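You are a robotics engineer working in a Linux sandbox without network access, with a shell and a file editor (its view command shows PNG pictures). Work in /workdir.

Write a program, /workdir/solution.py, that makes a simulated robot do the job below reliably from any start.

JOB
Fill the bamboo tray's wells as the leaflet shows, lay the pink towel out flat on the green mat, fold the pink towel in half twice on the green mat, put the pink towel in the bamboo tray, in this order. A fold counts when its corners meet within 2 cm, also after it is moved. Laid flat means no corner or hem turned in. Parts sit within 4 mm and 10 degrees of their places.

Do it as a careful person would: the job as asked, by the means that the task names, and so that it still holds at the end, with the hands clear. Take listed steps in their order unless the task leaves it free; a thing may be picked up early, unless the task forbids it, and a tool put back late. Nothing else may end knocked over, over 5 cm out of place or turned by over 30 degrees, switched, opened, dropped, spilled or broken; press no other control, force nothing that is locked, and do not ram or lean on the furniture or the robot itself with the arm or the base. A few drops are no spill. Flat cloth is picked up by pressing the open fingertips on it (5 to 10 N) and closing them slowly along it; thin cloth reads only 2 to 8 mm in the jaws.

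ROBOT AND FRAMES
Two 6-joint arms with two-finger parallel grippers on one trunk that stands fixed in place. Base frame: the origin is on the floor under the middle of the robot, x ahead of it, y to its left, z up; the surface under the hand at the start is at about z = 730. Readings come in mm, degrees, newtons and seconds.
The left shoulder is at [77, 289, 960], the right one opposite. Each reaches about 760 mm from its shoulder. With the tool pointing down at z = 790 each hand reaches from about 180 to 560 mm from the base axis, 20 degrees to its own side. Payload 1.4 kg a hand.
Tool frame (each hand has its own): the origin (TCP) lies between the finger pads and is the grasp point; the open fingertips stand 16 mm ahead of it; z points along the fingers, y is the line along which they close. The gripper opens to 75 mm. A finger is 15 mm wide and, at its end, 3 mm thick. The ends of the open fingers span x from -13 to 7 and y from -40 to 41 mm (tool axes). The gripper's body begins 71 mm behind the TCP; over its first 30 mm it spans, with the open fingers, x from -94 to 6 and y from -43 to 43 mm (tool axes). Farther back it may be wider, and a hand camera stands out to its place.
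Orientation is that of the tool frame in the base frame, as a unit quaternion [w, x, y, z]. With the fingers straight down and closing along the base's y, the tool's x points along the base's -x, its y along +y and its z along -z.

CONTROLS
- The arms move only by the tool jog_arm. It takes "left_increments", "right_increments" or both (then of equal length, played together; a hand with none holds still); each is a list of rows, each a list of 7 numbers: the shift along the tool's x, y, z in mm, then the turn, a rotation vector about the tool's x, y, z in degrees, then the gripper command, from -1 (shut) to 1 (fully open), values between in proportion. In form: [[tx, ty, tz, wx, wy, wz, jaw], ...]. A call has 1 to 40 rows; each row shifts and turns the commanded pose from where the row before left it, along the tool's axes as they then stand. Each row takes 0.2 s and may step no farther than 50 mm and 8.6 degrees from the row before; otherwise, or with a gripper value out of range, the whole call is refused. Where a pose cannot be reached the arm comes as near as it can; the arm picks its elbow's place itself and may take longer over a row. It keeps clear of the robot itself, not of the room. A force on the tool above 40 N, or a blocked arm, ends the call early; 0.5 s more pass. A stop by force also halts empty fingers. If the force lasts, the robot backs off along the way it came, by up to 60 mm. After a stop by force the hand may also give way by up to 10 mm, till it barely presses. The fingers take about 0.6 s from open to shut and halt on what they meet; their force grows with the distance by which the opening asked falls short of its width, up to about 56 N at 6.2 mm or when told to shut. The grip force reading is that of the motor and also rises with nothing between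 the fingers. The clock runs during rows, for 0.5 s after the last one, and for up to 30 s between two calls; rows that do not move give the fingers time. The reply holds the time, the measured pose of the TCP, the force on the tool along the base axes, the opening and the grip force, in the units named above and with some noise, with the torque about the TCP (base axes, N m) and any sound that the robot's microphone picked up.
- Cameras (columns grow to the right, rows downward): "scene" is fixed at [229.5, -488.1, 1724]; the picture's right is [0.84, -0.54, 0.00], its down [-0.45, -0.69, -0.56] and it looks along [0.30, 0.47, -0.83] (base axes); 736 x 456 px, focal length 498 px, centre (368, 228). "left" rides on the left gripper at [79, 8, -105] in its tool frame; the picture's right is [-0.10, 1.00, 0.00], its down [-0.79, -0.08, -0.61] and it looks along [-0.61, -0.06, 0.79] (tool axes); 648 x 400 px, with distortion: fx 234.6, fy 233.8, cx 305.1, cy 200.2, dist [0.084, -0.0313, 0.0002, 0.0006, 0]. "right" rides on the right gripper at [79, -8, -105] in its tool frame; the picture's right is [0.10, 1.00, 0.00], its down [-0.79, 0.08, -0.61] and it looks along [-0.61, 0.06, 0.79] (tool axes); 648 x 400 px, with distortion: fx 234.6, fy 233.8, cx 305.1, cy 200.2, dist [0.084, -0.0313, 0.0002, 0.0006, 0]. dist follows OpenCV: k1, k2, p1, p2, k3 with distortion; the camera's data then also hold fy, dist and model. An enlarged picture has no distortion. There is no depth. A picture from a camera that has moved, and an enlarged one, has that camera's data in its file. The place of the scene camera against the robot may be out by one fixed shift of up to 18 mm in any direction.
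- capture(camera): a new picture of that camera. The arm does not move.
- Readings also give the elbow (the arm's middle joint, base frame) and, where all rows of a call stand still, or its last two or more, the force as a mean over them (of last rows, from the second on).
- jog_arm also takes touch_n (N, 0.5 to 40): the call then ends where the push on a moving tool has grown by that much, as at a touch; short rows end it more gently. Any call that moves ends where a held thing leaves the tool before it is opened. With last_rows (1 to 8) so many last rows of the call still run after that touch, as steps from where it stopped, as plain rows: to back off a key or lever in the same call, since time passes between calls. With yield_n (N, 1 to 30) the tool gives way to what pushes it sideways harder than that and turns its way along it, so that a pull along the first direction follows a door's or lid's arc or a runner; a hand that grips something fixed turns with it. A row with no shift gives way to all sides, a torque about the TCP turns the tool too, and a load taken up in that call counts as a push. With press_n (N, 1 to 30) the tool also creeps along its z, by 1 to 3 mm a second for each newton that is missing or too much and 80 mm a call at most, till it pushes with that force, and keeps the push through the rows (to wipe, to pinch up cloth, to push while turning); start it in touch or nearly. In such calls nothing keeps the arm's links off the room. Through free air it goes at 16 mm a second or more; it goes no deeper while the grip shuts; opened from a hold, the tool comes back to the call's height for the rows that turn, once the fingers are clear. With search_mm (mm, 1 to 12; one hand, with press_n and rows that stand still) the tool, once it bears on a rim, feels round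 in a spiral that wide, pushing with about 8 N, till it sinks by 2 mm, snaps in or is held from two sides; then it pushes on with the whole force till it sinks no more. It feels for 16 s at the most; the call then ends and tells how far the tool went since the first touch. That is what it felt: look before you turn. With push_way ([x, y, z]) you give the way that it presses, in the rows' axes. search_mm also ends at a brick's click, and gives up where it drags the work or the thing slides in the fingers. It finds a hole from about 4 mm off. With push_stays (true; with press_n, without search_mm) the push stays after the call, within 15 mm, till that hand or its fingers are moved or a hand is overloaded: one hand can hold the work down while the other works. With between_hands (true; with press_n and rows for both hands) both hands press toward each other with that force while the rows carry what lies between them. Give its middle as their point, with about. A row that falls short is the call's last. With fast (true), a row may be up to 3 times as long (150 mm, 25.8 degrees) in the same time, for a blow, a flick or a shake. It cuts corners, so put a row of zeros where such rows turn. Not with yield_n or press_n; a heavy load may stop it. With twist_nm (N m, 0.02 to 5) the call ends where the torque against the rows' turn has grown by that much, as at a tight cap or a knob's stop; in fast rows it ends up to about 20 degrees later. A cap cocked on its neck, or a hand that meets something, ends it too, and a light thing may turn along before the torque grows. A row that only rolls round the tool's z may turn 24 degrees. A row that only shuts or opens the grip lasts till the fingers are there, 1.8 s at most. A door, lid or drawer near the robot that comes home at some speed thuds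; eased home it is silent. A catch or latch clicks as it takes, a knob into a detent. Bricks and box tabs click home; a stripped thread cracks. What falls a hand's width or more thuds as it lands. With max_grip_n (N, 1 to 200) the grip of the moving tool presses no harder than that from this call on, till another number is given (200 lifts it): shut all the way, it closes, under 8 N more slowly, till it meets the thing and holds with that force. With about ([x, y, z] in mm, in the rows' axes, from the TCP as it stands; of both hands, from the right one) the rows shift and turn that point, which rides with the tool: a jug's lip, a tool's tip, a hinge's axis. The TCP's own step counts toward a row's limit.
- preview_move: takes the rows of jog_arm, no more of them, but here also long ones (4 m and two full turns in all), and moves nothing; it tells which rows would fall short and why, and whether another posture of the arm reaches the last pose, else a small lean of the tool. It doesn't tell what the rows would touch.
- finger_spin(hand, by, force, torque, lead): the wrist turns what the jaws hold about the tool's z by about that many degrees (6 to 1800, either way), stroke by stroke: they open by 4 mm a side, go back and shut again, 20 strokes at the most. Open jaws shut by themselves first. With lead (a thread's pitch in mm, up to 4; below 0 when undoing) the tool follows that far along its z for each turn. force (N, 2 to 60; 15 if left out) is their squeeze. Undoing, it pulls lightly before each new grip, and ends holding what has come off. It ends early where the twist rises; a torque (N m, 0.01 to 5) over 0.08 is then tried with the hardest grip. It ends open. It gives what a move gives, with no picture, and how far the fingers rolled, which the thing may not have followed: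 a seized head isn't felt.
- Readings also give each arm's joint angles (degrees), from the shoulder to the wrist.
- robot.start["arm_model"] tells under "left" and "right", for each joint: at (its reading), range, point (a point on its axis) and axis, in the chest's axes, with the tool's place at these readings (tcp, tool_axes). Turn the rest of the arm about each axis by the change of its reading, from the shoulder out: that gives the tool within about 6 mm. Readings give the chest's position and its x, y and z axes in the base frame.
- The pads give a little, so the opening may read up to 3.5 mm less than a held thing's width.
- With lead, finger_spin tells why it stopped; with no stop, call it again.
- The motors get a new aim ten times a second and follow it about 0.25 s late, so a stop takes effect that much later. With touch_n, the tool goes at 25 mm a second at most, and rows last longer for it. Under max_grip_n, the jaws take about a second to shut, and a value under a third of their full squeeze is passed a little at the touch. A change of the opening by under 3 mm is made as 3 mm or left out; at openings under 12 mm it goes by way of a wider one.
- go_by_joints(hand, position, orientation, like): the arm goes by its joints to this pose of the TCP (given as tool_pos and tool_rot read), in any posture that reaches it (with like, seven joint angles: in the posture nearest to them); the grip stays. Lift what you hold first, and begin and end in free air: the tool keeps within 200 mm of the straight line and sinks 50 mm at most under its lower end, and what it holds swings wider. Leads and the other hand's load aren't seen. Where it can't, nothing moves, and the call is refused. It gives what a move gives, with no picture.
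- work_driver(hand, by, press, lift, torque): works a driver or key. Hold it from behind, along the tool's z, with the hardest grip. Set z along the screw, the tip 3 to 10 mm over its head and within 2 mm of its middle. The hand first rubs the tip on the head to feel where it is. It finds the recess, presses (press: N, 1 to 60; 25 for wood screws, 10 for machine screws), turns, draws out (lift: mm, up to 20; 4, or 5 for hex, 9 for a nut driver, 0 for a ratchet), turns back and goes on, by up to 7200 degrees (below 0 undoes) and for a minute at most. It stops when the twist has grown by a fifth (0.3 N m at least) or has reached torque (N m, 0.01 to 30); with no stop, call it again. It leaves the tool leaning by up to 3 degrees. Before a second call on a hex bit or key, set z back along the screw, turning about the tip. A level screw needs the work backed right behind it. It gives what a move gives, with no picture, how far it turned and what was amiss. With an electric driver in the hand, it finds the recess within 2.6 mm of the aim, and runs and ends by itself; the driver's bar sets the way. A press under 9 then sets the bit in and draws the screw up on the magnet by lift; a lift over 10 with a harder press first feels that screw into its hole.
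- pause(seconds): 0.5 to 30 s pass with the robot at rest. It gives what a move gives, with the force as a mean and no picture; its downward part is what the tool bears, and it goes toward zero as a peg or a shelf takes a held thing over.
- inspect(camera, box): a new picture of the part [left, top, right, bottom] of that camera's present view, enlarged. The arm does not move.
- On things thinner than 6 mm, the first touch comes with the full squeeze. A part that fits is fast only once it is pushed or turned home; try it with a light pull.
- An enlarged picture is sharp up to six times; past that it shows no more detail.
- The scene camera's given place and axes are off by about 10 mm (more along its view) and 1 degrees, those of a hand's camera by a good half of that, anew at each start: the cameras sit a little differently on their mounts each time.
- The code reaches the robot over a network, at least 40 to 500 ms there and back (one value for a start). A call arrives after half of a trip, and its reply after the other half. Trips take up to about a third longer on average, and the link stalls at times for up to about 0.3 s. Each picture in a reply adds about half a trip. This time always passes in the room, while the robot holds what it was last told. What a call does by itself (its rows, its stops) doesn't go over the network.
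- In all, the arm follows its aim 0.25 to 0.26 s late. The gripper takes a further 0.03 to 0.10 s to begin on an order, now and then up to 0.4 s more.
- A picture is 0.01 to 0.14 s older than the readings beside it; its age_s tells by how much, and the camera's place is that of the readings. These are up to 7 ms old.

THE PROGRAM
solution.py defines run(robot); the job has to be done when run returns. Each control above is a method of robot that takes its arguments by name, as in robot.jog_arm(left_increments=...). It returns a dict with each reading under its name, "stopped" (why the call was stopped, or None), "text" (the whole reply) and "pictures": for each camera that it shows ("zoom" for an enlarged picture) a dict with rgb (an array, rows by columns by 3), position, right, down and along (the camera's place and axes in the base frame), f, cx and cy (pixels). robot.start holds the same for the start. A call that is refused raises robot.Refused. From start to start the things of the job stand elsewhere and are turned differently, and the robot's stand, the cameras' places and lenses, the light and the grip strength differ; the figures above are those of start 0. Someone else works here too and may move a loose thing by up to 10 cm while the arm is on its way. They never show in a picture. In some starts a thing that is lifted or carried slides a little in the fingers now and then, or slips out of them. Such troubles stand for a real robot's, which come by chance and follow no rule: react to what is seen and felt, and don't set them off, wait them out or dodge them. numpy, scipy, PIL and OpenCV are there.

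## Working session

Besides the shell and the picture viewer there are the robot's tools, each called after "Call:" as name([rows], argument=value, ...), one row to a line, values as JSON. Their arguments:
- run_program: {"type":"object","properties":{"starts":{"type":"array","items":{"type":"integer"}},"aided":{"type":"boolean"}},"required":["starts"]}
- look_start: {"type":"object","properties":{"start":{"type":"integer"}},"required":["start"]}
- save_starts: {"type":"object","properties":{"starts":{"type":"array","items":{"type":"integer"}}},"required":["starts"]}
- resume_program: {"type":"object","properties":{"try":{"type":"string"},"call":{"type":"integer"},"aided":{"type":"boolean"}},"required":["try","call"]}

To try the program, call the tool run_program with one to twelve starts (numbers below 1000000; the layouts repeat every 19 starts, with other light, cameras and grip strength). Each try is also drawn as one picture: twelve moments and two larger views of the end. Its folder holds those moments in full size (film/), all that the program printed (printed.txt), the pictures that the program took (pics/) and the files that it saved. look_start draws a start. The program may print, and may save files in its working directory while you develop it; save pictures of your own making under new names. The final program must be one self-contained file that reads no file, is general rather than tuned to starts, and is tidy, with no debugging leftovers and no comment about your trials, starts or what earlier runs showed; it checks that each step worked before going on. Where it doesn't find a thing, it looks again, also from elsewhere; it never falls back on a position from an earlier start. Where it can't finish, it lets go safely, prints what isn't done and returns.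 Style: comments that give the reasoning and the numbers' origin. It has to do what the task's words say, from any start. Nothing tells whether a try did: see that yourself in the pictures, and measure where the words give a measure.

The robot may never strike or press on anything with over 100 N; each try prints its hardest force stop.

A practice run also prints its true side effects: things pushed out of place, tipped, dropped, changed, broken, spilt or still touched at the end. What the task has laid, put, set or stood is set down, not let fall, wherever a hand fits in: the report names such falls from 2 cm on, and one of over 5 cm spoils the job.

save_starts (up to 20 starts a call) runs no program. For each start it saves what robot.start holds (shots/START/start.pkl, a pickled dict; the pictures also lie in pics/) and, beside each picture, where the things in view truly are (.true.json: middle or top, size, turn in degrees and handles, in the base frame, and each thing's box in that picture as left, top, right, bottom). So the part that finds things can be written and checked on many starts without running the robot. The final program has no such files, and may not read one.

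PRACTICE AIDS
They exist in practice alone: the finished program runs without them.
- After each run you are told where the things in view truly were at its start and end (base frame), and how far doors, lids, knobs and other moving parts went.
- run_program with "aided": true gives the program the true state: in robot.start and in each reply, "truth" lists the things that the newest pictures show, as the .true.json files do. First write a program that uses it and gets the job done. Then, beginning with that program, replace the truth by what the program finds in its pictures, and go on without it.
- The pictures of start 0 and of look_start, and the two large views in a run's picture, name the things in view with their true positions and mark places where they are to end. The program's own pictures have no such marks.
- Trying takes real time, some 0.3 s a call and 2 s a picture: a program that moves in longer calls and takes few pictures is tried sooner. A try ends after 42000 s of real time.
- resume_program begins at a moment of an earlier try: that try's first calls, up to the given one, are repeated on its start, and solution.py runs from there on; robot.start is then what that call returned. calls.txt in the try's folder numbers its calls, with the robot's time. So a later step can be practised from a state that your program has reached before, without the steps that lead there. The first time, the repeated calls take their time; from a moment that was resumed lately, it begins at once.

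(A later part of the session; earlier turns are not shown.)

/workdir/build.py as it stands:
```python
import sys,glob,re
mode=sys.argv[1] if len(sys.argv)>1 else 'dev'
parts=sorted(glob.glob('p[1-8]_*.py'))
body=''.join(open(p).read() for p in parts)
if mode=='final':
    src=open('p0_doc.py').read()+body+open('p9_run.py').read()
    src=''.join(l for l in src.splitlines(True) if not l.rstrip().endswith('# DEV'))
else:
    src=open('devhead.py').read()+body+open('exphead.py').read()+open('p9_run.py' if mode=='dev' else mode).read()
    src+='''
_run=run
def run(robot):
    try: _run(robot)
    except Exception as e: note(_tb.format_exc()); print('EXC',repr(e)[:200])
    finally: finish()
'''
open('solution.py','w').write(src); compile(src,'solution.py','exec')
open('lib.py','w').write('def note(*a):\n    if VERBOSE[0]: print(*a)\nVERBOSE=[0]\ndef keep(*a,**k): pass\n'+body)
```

View /workdir/v/a.png

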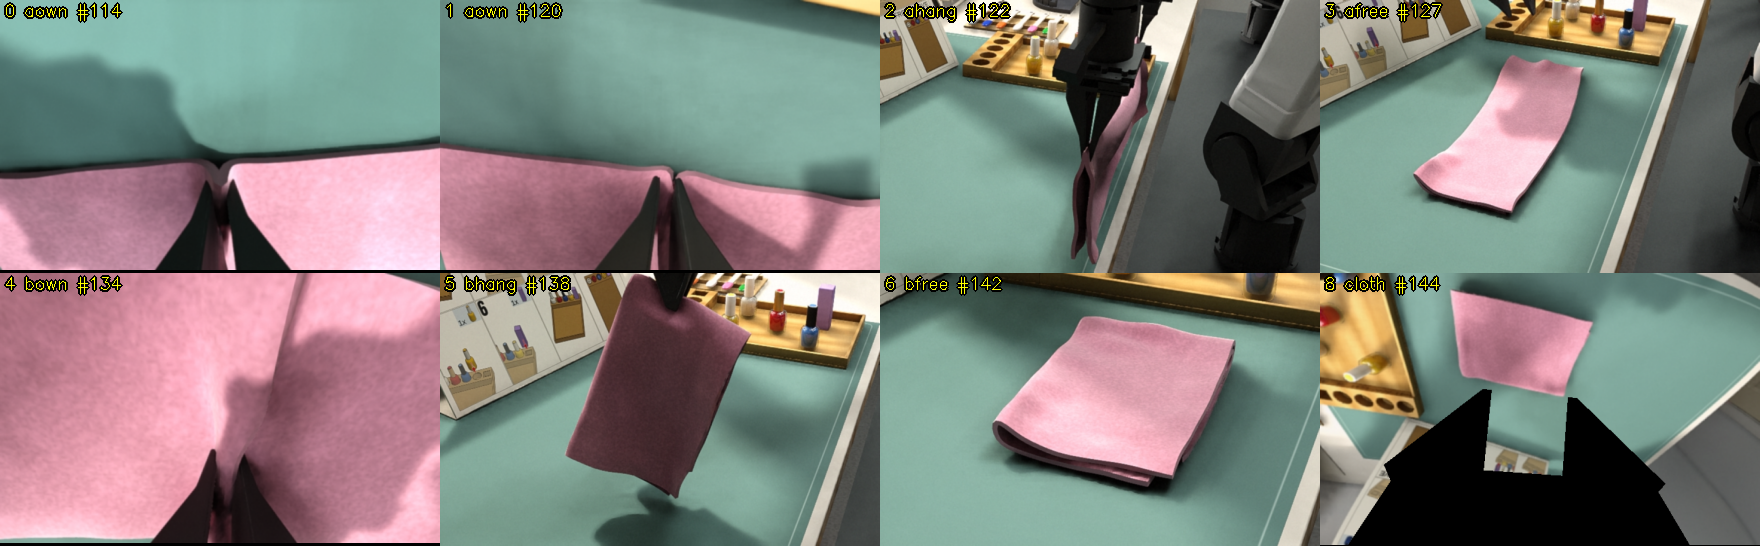

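```bash
cd /workdir; ls; wc -l p*.py exp*.py devhead.py build.py
```

```text
build.py
cv.py
dev.py
devhead.py
exp.py
exp_flat1.py
exphead.py
fit0.py
kv.py
layouts.pkl
lg
lib.py
montage.py
mv.py
p1_base.py
p2_see.py
p3_move.py
p5_towel.py
pics
poses.pkl
poses13.pkl
runs
shots
show.py
solution.py
start0
stats.py
t1.py
t10.py
t11.py
t12.py
t13.py
t14.py
t2.py
t3.py
t4.py
t5.py
t6.py
t7.py
t8.py
t9.py
v
xlib.py
  136 p1_base.py
  476 p2_see.py
  334 p3_move.py
  192 p5_towel.py
   14 exp.py
   40 exp_flat1.py
   51 exphead.py
   51 devhead.py
   18 build.py
 1312 total
```

```bash
cd /workdir; cat p1_base.py p2_see.py
```

```text
import collections
import itertools
import math

import cv2
import numpy as np
from scipy import ndimage

# ---------------------------------------------------------------------------------------------
# Geometry. Millimetres, degrees and newtons; base frame unless a name says otherwise.
# ---------------------------------------------------------------------------------------------

HANDS = ("left", "right")
X, Y, Z = np.eye(3)
MAT_Z = 730.0  # the table's height, from the job's text
TIP_AHEAD = 16.0  # the fingertips stand this far ahead of the TCP, from the job's text


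class Trouble(Exception):
    """A step that cannot be finished; the text says why."""


def vec(*numbers):
    return np.array(numbers, float)


def length(v):
    return np.linalg.norm(v, axis=-1)


def unit(v):
    return v / (length(v)[..., None] + 1e-9)


def at_height(point, z):
    return vec(point[0], point[1], z)


def bearing(v):
    return math.degrees(math.atan2(v[1], v[0]))


def toward(angle):
    return vec(math.cos(math.radians(angle)), math.sin(math.radians(angle)), 0)


def wrap(angle, period=360.0):
    return (angle + period / 2) % period - period / 2


def ramp(x, zero, one):
    """0 at `zero`, 1 at `one`, linear between and flat outside."""
    return np.clip((x - zero) / (one - zero), 0, 1)


def turn(rotation_vector):
    return cv2.Rodrigues(np.radians(np.asarray(rotation_vector, float)))[0]


def turn_vector(rotation):
    """Inverse of turn(), for turns of less than half a circle."""
    axis = (rotation - rotation.T)[[2, 0, 1], [1, 2, 0]] / 2
    return unit(axis) * math.degrees(math.atan2(length(axis), (np.trace(rotation) - 1) / 2))


def from_quaternion(q):
    angle = 2 * math.atan2(length(vec(*q[1:])), q[0])
    return turn(unit(vec(*q[1:])) * math.degrees(angle))


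def attitude(heading, pitch=0.0, roll=0.0):
    """Tool axes with the fingers down and the hand's camera looking toward `heading`; then the
    fingertips are swung forward by `pitch` and toward the tool's +y by `roll`."""
    return turn(Z * heading) @ turn(Y * -pitch) @ turn(X * roll) @ np.diag([-1.0, 1.0, -1.0])


def leaning(rotation, way, angle):
    """`rotation` with the fingertips swung by `angle` toward the level direction `way`."""
    return turn(np.cross(unit(at_height(way, 0)), Z) * angle) @ rotation


def to_base(pose, points):
    """Points given in a flat frame (x, y, yaw) on the table, in the base frame."""
    return np.asarray(points, float) @ turn(Z * pose[2]).T + at_height(pose, 0)


def from_base(pose, points):
    return (np.asarray(points, float) - at_height(pose, 0)) @ turn(Z * pose[2])


# ---------------------------------------------------------------------------------------------
# The arms. The links are the distances between the joint points of robot.start["arm_model"].
# ---------------------------------------------------------------------------------------------

ARM_BASE = {"left": vec(60, 300, 960), "right": vec(60, -300, 960)}
SHOULDER_OUT, UPPER_ARM, FOREARM, WRIST_LINK = 20.0, 264.0, vec(-60, 0, 245), 74.0
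WRIST_TO_TCP = vec(44, 0, 166.2)
CAMERA_AT = {"left": vec(79, 8, -105), "right": vec(79, -8, -105)}
# The joints' ranges less a few degrees for the calibration offsets. The elbow is straight at 14
# degrees and is kept well short of that, where the arm would be weak along its length.
JOINT_LOW = vec(-135, -80, 26, -85, -80, -113)
JOINT_HIGH = vec(135, 110, 160, 85, 80, 113)


def forward(hand, q):
    """The TCP's place and axes at these joint angles."""
    axes = turn(Z * q[0])
    place = ARM_BASE[hand] + axes[:, 0] * SHOULDER_OUT
    for angle, link in zip(q[1:4], (Z * UPPER_ARM, FOREARM, Z * WRIST_LINK)):
        axes = axes @ turn(Y * angle)
        place = place + axes @ link
    axes = axes @ turn(X * q[4]) @ turn(Z * q[5])
    return place + axes @ WRIST_TO_TCP, axes


def inverse(hand, place, axes):
    """Joint angles for a pose, elbow up; a pose too far away gives a straight elbow."""
    wrist = place - axes @ WRIST_TO_TCP - ARM_BASE[hand]
    yaw = bearing(wrist)
    m = turn(Z * -yaw) @ axes
    pitch = math.atan2(m[0, 2], m[2, 2]) % (2 * math.pi)
    out = math.hypot(wrist[0], wrist[1]) - SHOULDER_OUT - WRIST_LINK * math.sin(pitch)
    up = wrist[2] - WRIST_LINK * math.cos(pitch)
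    forearm = math.hypot(FOREARM[0], FOREARM[2])
    bend = math.acos(max(-1, min(1, (out**2 + up**2 - UPPER_ARM**2 - forearm**2)
                                 / (2 * UPPER_ARM * forearm))))
    shoulder = math.atan2(out, up) - math.atan2(forearm * math.sin(bend),
                                                UPPER_ARM + forearm * math.cos(bend))
    elbow = bend - math.atan2(FOREARM[0], FOREARM[2])
    side, roll = math.asin(max(-1, min(1, -m[1, 2]))), math.atan2(m[1, 0], m[1, 1])
    return vec(yaw, *np.degrees([shoulder, elbow, pitch - shoulder - elbow, side, roll]))


def joint_room(q):
    """Degrees to the nearest joint limit; below zero the pose is out of reach."""
    return float(np.minimum(q - JOINT_LOW, JOINT_HIGH - q).min())


# ---------------------------------------------------------------------------------------------
# Pictures and colours
# ---------------------------------------------------------------------------------------------

# Hulls in tool axes that hold a shut finger and the gripper's body as its own camera sees them.
FINGER_HULL = np.array([(8, -2, 18), (8, 6, 18), (-13, 6, 18), (8, -3, -71), (-94, -3, -71),
                        (8, 35, -60), (-40, 43, -60)], float)
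BODY_HULL = np.array([(x, y, z) for x in (-94, 12) for y in (-62, 62) for z in (-62, -100)], float)


class Picture:
    """A picture, with the best known place and axes (right, down, along) of its camera."""

    def __init__(self, data, hand=None):
        self.rgb = cv2.GaussianBlur(np.asarray(data["rgb"], np.float32), (0, 0), 0.6)
        self.focal = vec(data["f"], data.get("fy", data["f"]))
        self.centre = vec(data["cx"], data["cy"])
        self.dist = data.get("dist")
        u, _, vt = np.linalg.svd(np.stack([data["right"], data["down"], data["along"]], 1))
        self.place, self.axes = vec(*data["position"]), u @ vt
        self.hand = hand
        self.size = vec(self.rgb.shape[1], self.rgb.shape[0])

    def project(self, points):
        """Pixels of the points; what is behind or far beside the camera lands off the picture."""
        local = (points - self.place) @ self.axes
        xy = local[..., :2] / np.maximum(local[..., 2:], 1e-3)
        if self.dist is not None:
            k1, k2 = self.dist[:2]
            r2 = np.minimum((xy**2).sum(-1, keepdims=True), 2.9)  # the polynomial folds beyond
            xy = xy * (1 + k1 * r2 + k2 * r2**2)
        return np.clip(xy * self.focal + self.centre, -1e4, 1e4)

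    def rays(self, pixels):
        xy = seen = (np.asarray(pixels, float) - self.centre) / self.focal
        if self.dist is not None:
            k1, k2 = self.dist[:2]
            for _ in range(8):
                r2 = np.minimum((xy**2).sum(-1, keepdims=True), 2.9)
                xy = seen / (1 + k1 * r2 + k2 * r2**2)
        return unit(xy @ self.axes[:, :2].T + self.axes[:, 2])

    def on_level(self, pixels, z):
        """Where the pixels' rays meet the height z."""
        rays = self.rays(pixels)
        return self.place + rays * (z - self.place[2]) / np.minimum(rays[..., 2:], -1e-3)

    def holds(self, pixels, margin=2):
        return ((pixels > margin) & (pixels < self.size - 1 - margin)).all(-1)

    def sample(self, pixels):
        """Colours at an array of pixels (two leading axes); black off the picture."""
        pixels = pixels.astype(np.float32)
        return cv2.remap(self.rgb, pixels[..., 0], pixels[..., 1], cv2.INTER_LINEAR)

    def colours(self, points):
        return self.sample(self.project(points))

    def hand_mask(self, opening):
        """The pixels that the hand's own fingers and body may cover at this opening."""
        mask = np.zeros(self.rgb.shape[:2], np.uint8)
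        finger = FINGER_HULL + Y * opening / 2
        for hull in (finger, finger * (1, -1, 1), BODY_HULL):
            pixels = self.project(self.tool[0] + hull @ self.tool[1].T)
            cv2.fillConvexPoly(mask, cv2.convexHull(np.int32(pixels.round())), 1)
        return mask > 0


def chroma(rgb):
    """ln(R/G), ln(B/G) and brightness. The ratios hardly change with the light: about
    (-0.3, -0.07) on the mat, (0.25, -0.5) on bamboo, (0.4, 0.13) on the towel and (0, -0.06) on
    the table, each give or take 0.08. The 6 added tames the grain in dark places."""
    rgb = rgb + 6
    return np.log(rgb[..., 0] / rgb[..., 1]), np.log(rgb[..., 2] / rgb[..., 1]), rgb.max(-1)


def is_mat(rgb):
    red, blue, light = chroma(rgb)
    return ramp(red, -0.07, -0.16) * ramp(blue, 0.25, 0.12) * ramp(light, 22, 40)


def is_wood(rgb):
    red, blue, light = chroma(rgb)
    return ramp(red, 0.03, 0.12) * ramp(blue, -0.2, -0.32) * ramp(light, 18, 32)


def is_pale(rgb):
    red, blue, light = chroma(rgb)
    return ramp(abs(red), 0.16, 0.1) * ramp(abs(blue + 0.07), 0.25, 0.17) * ramp(light, 60, 95)


def is_pink(rgb):
    red, blue, light = chroma(rgb)
    return (ramp(red, 0.08, 0.18) * ramp(blue, -0.14, -0.05) * ramp(red - blue, -0.08, 0.02)
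            * ramp(light, 22, 36))


def gain(brighter, darker):
    return brighter.sum(-1) / (darker.sum(-1) + 1)


def mat_border(inside, outside):
    return is_mat(inside) * is_pale(outside) * ramp(gain(outside, inside), 1.05, 1.25)


def tray_border(inside, outside):
    return is_wood(inside) * np.maximum(is_mat(outside), is_pale(outside))


def well_border(inside, outside):
    return (is_wood(outside) * ramp(gain(outside, inside), 1.12, 1.4)
            * ramp(chroma(inside)[1], -0.05, -0.2))


def find_borders(picture, pixels, normals, reach, border):
    """Searches along each outward normal, `reach` pixels either way, for the sharpest step whose
    two sides suit `border`. Gives which were found and how far out, to a part of a pixel."""
    steps = np.arange(-math.ceil(reach.max()) - 4, math.ceil(reach.max()) + 4.1, 0.5)
    line = picture.sample(pixels[:, None] + normals[:, None] * steps[None, :, None])
    inside, outside = (line[:, 2:-14] + line[:, 4:-12]) / 2, (line[:, 14:-2] + line[:, 12:-4]) / 2
    steps = steps[8:-8]
    suits = border(inside, outside) * (abs(steps) <= reach[:, None])
    slope = ((line[:, 9:-7] - line[:, 7:-9]) * unit(outside - inside)).sum(-1)
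    score = suits * np.maximum(slope, 0) * (1 - 0.3 * abs(steps) / reach[:, None])
    best, rows = np.clip(score.argmax(1), 1, len(steps) - 2), np.arange(len(pixels))
    before, peak, after = (slope[rows, best + k] for k in (-1, 0, 1))
    shift = np.clip(0.5 * (before - after) / np.minimum(before - 2 * peak + after, -1e-6), -1, 1)
    return (suits[rows, best] > 0.4) & (score[rows, best] > 0), steps[best] + 0.5 * shift


def outline_normals(picture, outline):
    """Pixels and outward unit normals of outline rows (point, tangent, inward direction)."""
    pixels = picture.project(outline[:, 0])
    tangent = picture.project(outline[:, 0] + outline[:, 1]) - pixels
    inward = picture.project(outline[:, 0] + outline[:, 2]) - pixels
    normals = unit(tangent[:, ::-1] * (-1, 1))
    return pixels, normals * np.where((normals * inward).sum(1) > 0, -1, 1)[:, None]


class Plan:
    """A grid on the table. Rows run along x and columns along y."""

    def __init__(self, low, high, cell):
        self.low, self.cell = vec(*low[:2]), cell
        xs, ys = (np.arange(low[k], high[k], cell) for k in (0, 1))
        self.xy = np.stack(np.meshgrid(xs, ys, indexing="ij"), -1)

    def points(self, z):
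        return np.concatenate([self.xy, np.full(self.xy.shape[:2] + (1,), z)], -1)

    def view(self, picture, z):
        return picture.colours(self.points(z))

    def share(self, pictures, z, tests):
        """For each colour test, its share of the votes that all the tests get in a cell. The
        robot's own black parts pass no test, so what they hide counts for nothing."""
        views = [self.view(picture, z) for picture in pictures]
        votes = [sum(test(view) for view in views) for test in tests]
        return [(v / np.maximum(sum(votes), 1)).astype(np.float32) for v in votes]

    def best_placement(self, layers, radius, yaws):
        """The (x, y, yaw) at which a pattern fits best, and its score in square millimetres.
        `layers` pairs a map with a function of (u, v) that weighs it around that place."""
        offsets = np.arange(-(radius // self.cell), radius // self.cell + 1) * self.cell
        dx, dy = np.meshgrid(offsets, offsets, indexing="ij")
        best = (None, -np.inf)
        for yaw in yaws:
            c, s, _ = toward(yaw)
            u, v = c * dx + s * dy, c * dy - s * dx
            score = sum(cv2.filter2D(layer, -1, weight(u, v).astype(np.float32),
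                                     borderType=cv2.BORDER_CONSTANT) for layer, weight in layers)
            cell = np.unravel_index(score.argmax(), score.shape)
            if score[cell] * self.cell**2 > best[1]:
                best = (vec(*self.xy[cell], yaw), score[cell] * self.cell**2)
        return best


def in_box(u, v, half_u, half_v):
    return 1.0 * ((abs(u) <= half_u) & (abs(v) <= half_v))


# ---------------------------------------------------------------------------------------------
# The mat and the tray, as measured in enlarged pictures. The tray's frame has u along the row of
# wells, from the first to the square one, and v from its middle toward the wells.
# ---------------------------------------------------------------------------------------------

MAT_HALF = (300.0, 440.0)
TRAY_HALF = (100.0, 165.0)
TRAY_FLOOR_Z, TRAY_RIM_Z, RACK_Z = 735.0, 749.0, 755.5  # the rack is the strip with the wells
RACK_FROM_V, WELL_V = 107.0, 136.0
WELL_U = (-77.5, -37.5, 2.5, 42.5, 80.7)
WELL_RADIUS, SQUARE_WELL_HALF = 16.8, 13.5
LEAFLET_HALF = 210.0


def straight(start, end, inward, spacing):
    start, end = vec(*start), vec(*end)
    count = max(2, int(length(end - start) / spacing))
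    points = start + (end - start) * (np.arange(count)[:, None] + 0.5) / count
    return np.stack(np.broadcast_arrays(points, unit(end - start), vec(*inward)), 1)


def circle(centre, radius, count):
    out = np.array([toward(a) for a in np.arange(count) * 360 / count])
    return np.stack([centre + radius * out, np.cross(Z, out), -out], 1)


def mat_outline():
    u, v = MAT_HALF
    return np.vstack([straight((s * u, -v, MAT_Z), (s * u, v, MAT_Z), -s * X, 10) for s in (-1, 1)]
                     + [straight((-u, s * v, MAT_Z), (u, s * v, MAT_Z), -s * Y, 10)
                        for s in (-1, 1)])


def tray_outline(eye):
    """From outside a wall its foot bounds the tray in the picture, from inside its top does."""
    u, v = TRAY_HALF
    parts = []
    for s in (-1, 1):
        rim, rack = (MAT_Z, MAT_Z) if s * eye[0] > u else (TRAY_RIM_Z, RACK_Z)
        parts += [straight((s * u, -v + 2, rim), (s * u, RACK_FROM_V - 12, rim), -s * X, 8),
                  straight((s * u, RACK_FROM_V + 2, rack), (s * u, v - 2, rack), -s * X, 5)]
        z = MAT_Z if s * eye[1] > v else RACK_Z if s > 0 else TRAY_RIM_Z
        parts.append(straight((2 - u, s * v, z), (u - 2, s * v, z), -s * Y, 6))
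    return np.vstack(parts)


def wells_outline():
    parts = [circle(vec(u, WELL_V, RACK_Z), WELL_RADIUS, 20) for u in WELL_U[:4]]
    centre, half = vec(WELL_U[4], WELL_V, RACK_Z), SQUARE_WELL_HALF
    for out, along in ((X, Y), (-X, Y), (Y, X), (-Y, X)):
        middle = centre + half * out
        parts.append(straight(middle - 11 * along, middle + 11 * along, -out, 4))
    return np.vstack(parts)


def placed(outline, pose):
    moved = outline @ turn(Z * pose[2]).T
    moved[:, 0, :2] += pose[:2]
    return moved


TABLE = Plan((60, -800), (1000, 800), 5)  # all that the arms could reach, and the mat beyond it


def largest_part(mask):
    labels, count = ndimage.label(mask)
    return labels == 1 + np.bincount(labels[mask] - 1).argmax() if count else mask


def find_mat(pictures, yaws):
    """The rectangle that holds all the green and has bare table just outside. Dark floor is
    grainy and may pass for green here and there, so specks are opened away."""
    mat, pale, _, _ = TABLE.share(pictures, MAT_Z, (is_mat, is_pale, is_wood, is_pink))
    green = ndimage.binary_opening(mat > 0.6, np.ones((3, 3))).astype(np.float32)
    half_u, half_v = MAT_HALF

    def within(u, v):
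        return in_box(u, v, half_u, half_v)

    def around(u, v):
        return in_box(u, v, half_u + 20, half_v + 20) - within(u, v)

    def edge(u, v):
        return within(u, v) - in_box(u, v, half_u - 20, half_v - 20)

    return TABLE.best_placement([(green, within), (pale, around), (mat, edge)], 550, yaws)[0]


def find_tray(pictures):
    """The tray's rectangle: bamboo within, mat or table around. Which end has the wells is
    left open."""
    mat, pale, wood, _ = TABLE.share(pictures, 742, (is_mat, is_pale, is_wood, is_pink))
    half_u, half_v = TRAY_HALF

    def within(u, v):
        return in_box(u, v, half_u, half_v)

    def around(u, v):
        return in_box(u, v, half_u + 30, half_v + 30) - within(u, v)

    pose, score = TABLE.best_placement(
        [(wood - mat - 0.5 * pale, within), (mat + 0.5 * pale - wood, around)],
        240, range(0, 180, 3))
    return pose if score > 0.45 * 4 * half_u * half_v else None


def find_leaflet(pictures):
    """The foot of the standing leaflet: mat before it, and beyond it (+u) paper instead."""
    mat, pale, wood, _ = TABLE.share(pictures, MAT_Z, (is_mat, is_pale, is_wood, is_pink))
    green = cv2.morphologyEx(mat, cv2.MORPH_CLOSE, np.ones((3, 3)))
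    before_far_edge = ndimage.binary_fill_holes(cv2.dilate(green, np.ones((1, 110))) > 0.5)
    paper = (pale + 0.3 * wood - mat) * before_far_edge
    pose, score = TABLE.best_placement(
        [(green, lambda u, v: in_box(u + 17.5, v, 15, LEAFLET_HALF)),
         (paper.astype(np.float32), lambda u, v: in_box(u - 17.5, v, 15, LEAFLET_HALF))],
        230, range(-40, 41, 2))
    return pose if score > 0.5 * 120 * LEAFLET_HALF else None


def find_fingertips(pictures):
    """Pixels of the two open fingertips in pictures of one and the same part of a hand camera's
    view. The fingers stay put while the room moves, so only they are dark in all of them."""
    light = cv2.GaussianBlur(np.max([p.rgb.max(-1) for p in pictures], 0), (0, 0), 1.0)
    finger = np.percentile(light[-40:], 15)
    labels, _ = ndimage.label(light < finger + 0.45 * (np.median(light[:60]) - finger))
    tips = []
    middle = light.shape[1] // 2
    for columns in (slice(0, middle), slice(middle, None)):
        bottom = labels[-3, columns]
        if not bottom.any():
            return None
        rows, cols = np.nonzero(labels[:, columns] == np.bincount(bottom[bottom > 0]).argmax())
        tips.append((columns.start + cols[rows < rows.min() + 4].mean(), rows.min() - 0.5))
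    return np.array(tips) if min(tip[1] for tip in tips) > 5 else None


# ---------------------------------------------------------------------------------------------
# Calibration. The readings are degrees off and the cameras sit up to 2 cm off their places, so
# one Kalman filter follows these errors together with the mat and the tray. Every picture adds
# the edges it shows.
# ---------------------------------------------------------------------------------------------

class Calibration:
    # Per hand: joint offsets, the camera's shift and turn on its mount, and the joints' play at
    # the latest picture. The spreads are those that fitting many views of the mat gives.
    SPREAD = vec(1, 1, 1, 1.2, 2, 3, 7, 7, 12, 0.6, 0.6, 0.6, 0.1, 0.12, 0.15, 0.25, 0.25, 0.25)
    FIRST = {"left": 0, "right": 18}
    MAT, TRAY = slice(36, 39), slice(39, 42)
    # The corner of an open fingertip that shows uppermost in the hand's camera, in tool axes.
    TIPS = np.array([(7.0, -39.0, 15.0), (7.0, 39.0, 15.0)])

    def __init__(self, start):
        self.state = np.zeros(42)
        self.state[self.TRAY] = (-5000, 0, 0)  # out of all pictures until it is found
        self.cov = np.diag(np.r_[self.SPREAD, self.SPREAD, np.ones(6)] ** 2)
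        self.mount = {}
        for hand in HANDS:
            camera = Picture(start["pictures"][hand])
            axes = from_quaternion(start[hand + "_tool_rot"])
            self.mount[hand] = ((camera.place - start[hand + "_tool_pos"]) @ axes,
                                axes.T @ camera.axes)

    @property
    def mat(self):
        return self.state[self.MAT]

    @property
    def tray(self):
        return self.state[self.TRAY]

    def offsets(self, hand, state=None):
        mine = (self.state if state is None else state)[self.FIRST[hand]:]
        return mine[:6] + mine[12:18]

    def camera_in_tool(self, hand, state=None):
        mine = (self.state if state is None else state)[self.FIRST[hand]:]
        place, axes = self.mount[hand]
        return place + axes @ mine[6:9], axes @ turn(mine[9:12])

    def take(self, data, hand):
        """A Picture from a hand's camera, with the joint angles that its stated place implies."""
        picture = Picture(data, hand)
        place, axes = self.mount[hand]
        tool = picture.axes @ axes.T
        picture.joints = inverse(hand, picture.place - tool @ place, tool)
        self.pose(picture)
        return picture

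    def pose(self, picture, state=None):
        """Gives the picture the camera and tool pose that the state implies."""
        picture.tool = forward(picture.hand, picture.joints + self.offsets(picture.hand, state))
        place, axes = self.camera_in_tool(picture.hand, state)
        picture.place = picture.tool[0] + picture.tool[1] @ place
        picture.axes = picture.tool[1] @ axes

    def forget(self, part, spread, value=None):
        """Starts a part of the state afresh, with no ties to the rest."""
        self.cov[part, :] = self.cov[:, part] = 0
        self.cov[part, part] = np.diag(vec(*spread) ** 2)
        if value is not None:
            self.state[part] = value

    def _slopes(self, picture, state, measure):
        """A measure of the picture and its derivatives by the state."""
        first = self.FIRST[picture.hand]
        self.pose(picture, state)
        value = measure(state)
        slopes = np.zeros((len(value), len(state)))
        for k in [*range(first, first + 12), *range(36, 42)]:
            nudged = state.copy()
            nudged[k] += 0.01
            self.pose(picture, nudged)
            slopes[:, k] = (measure(nudged) - value) / 0.01
        slopes[:, first + 12:first + 18] = slopes[:, first:first + 6]
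        self.pose(picture, state)
        return value, slopes

    def fit_fingertips(self, picture, tips):
        """Places the camera on its mount so that the fingertips show where they were seen."""
        def misfit(_):
            return (picture.project(picture.tool[0] + self.TIPS @ picture.tool[1].T) - tips).ravel()

        state, prior = self.state.copy(), np.linalg.inv(self.cov)
        noise = 0.4 * picture.focal[0] / 140  # 0.4 mm at the fingertips' distance
        for _ in range(4):
            value, slopes = self._slopes(picture, state, misfit)
            cov = np.linalg.inv(prior + slopes.T @ slopes / noise**2)
            state -= cov @ (slopes.T @ value / noise**2 + prior @ (state - self.state))
        change = state - self.state
        if change @ prior @ change > 40:
            return False
        self.state, self.cov = state, cov
        return True

    def _edges(self, picture, state, widest):
        """The outline points found in the picture within `widest` pixels of where the state puts
        them: which outline each is on, how far off it is, how far it was sought, and its slopes."""
        self.pose(picture, state)
        outlines = [mat_outline(), tray_outline(from_base(state[self.TRAY], picture.place)),
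                    wells_outline()]
        kinds = np.repeat(range(3), [len(o) for o in outlines])

        def rows(s):
            return np.vstack([placed(o, s[part]) for o, part
                              in zip(outlines, (self.MAT, self.TRAY, self.TRAY))])

        now = rows(state)
        pixels, normals = outline_normals(picture, now)
        _, slopes = self._slopes(picture, state,
                                 lambda s: (picture.project(rows(s)[:, 0]) * normals).sum(1))
        spread = np.sqrt(((slopes @ self.cov) * slopes).sum(1))
        # Never more than 60 mm away, or the leaflet's foot would pass for the mat's far edge.
        limit = abs(((picture.project(now[:, 0] + 60 * now[:, 2]) - pixels) * normals).sum(1))
        reach = np.clip(np.minimum(3.5 * spread, limit), 3, widest)
        # The wells look alike, so they wait until the search cannot stray to the next one.
        usable = picture.holds(pixels, 4) & ((kinds < 2) | (widest <= 6))
        found, shift = np.zeros(len(kinds), bool), np.zeros(len(kinds))
        for kind, border in enumerate((mat_border, tray_border, well_border)):
            some = usable & (kinds == kind)
            if some.any():
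                found[some], shift[some] = find_borders(picture, pixels[some], normals[some],
                                                        reach[some], border)
        return kinds[found], shift[found], reach[found], slopes[found]

    def observe(self, *pictures):
        """Fits the outlines of the mat, the tray and the wells to whole pictures, and keeps what
        that teaches if it is plausible. Gives how many points of each outline fitted. One picture
        is fitted finely; several at once are for a start from afar, and share one play."""
        for first in {self.FIRST[picture.hand] for picture in pictures}:
            self.forget(slice(first + 12, first + 18), self.SPREAD[12:], 0)
        state, prior = self.state.copy(), np.linalg.inv(self.cov)
        single = len(pictures) == 1
        # Neighbouring points err together, hence 1.5 pixels a point though each is good to 0.2.
        noise, fit = (1.5, 1.0) if single else (5.0, 2.0)
        for widest in (45, 25, 12, 6, 3, 3) if single else (45, 45, 30, 20, 12, 6, 4):
            kinds, shift, reach, slopes = map(np.concatenate, zip(
                *[self._edges(picture, state, widest) for picture in pictures]))
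            step, scale = np.zeros(len(state)), np.maximum(reach / 6, 0.6 * fit)
            for softer in (4, 2, 1, 1):  # points far off (shadows, things in front) count little
                weight = 1 / (1 + ((shift - slopes @ step) / (softer * scale)) ** 2) / noise**2
                cov = np.linalg.inv(prior + slopes.T @ (slopes * weight[:, None]))
                step = cov @ (slopes.T @ (weight * shift) - prior @ (state - self.state))
            state += step
        fitted = np.bincount(kinds[abs(shift - slopes @ step) < fit], minlength=3)
        change = state - self.state
        note("observe", len(pictures), fitted, len(kinds), round(change @ prior @ change, 1))  # DEV
        if change @ prior @ change < (60 if single else 120) and fitted.sum() >= 0.7 * len(kinds):
            self.state, self.cov = state, (cov + cov.T) / 2
        else:
            fitted[:] = 0
        for picture in pictures:
            self.pose(picture)
        return fitted
```

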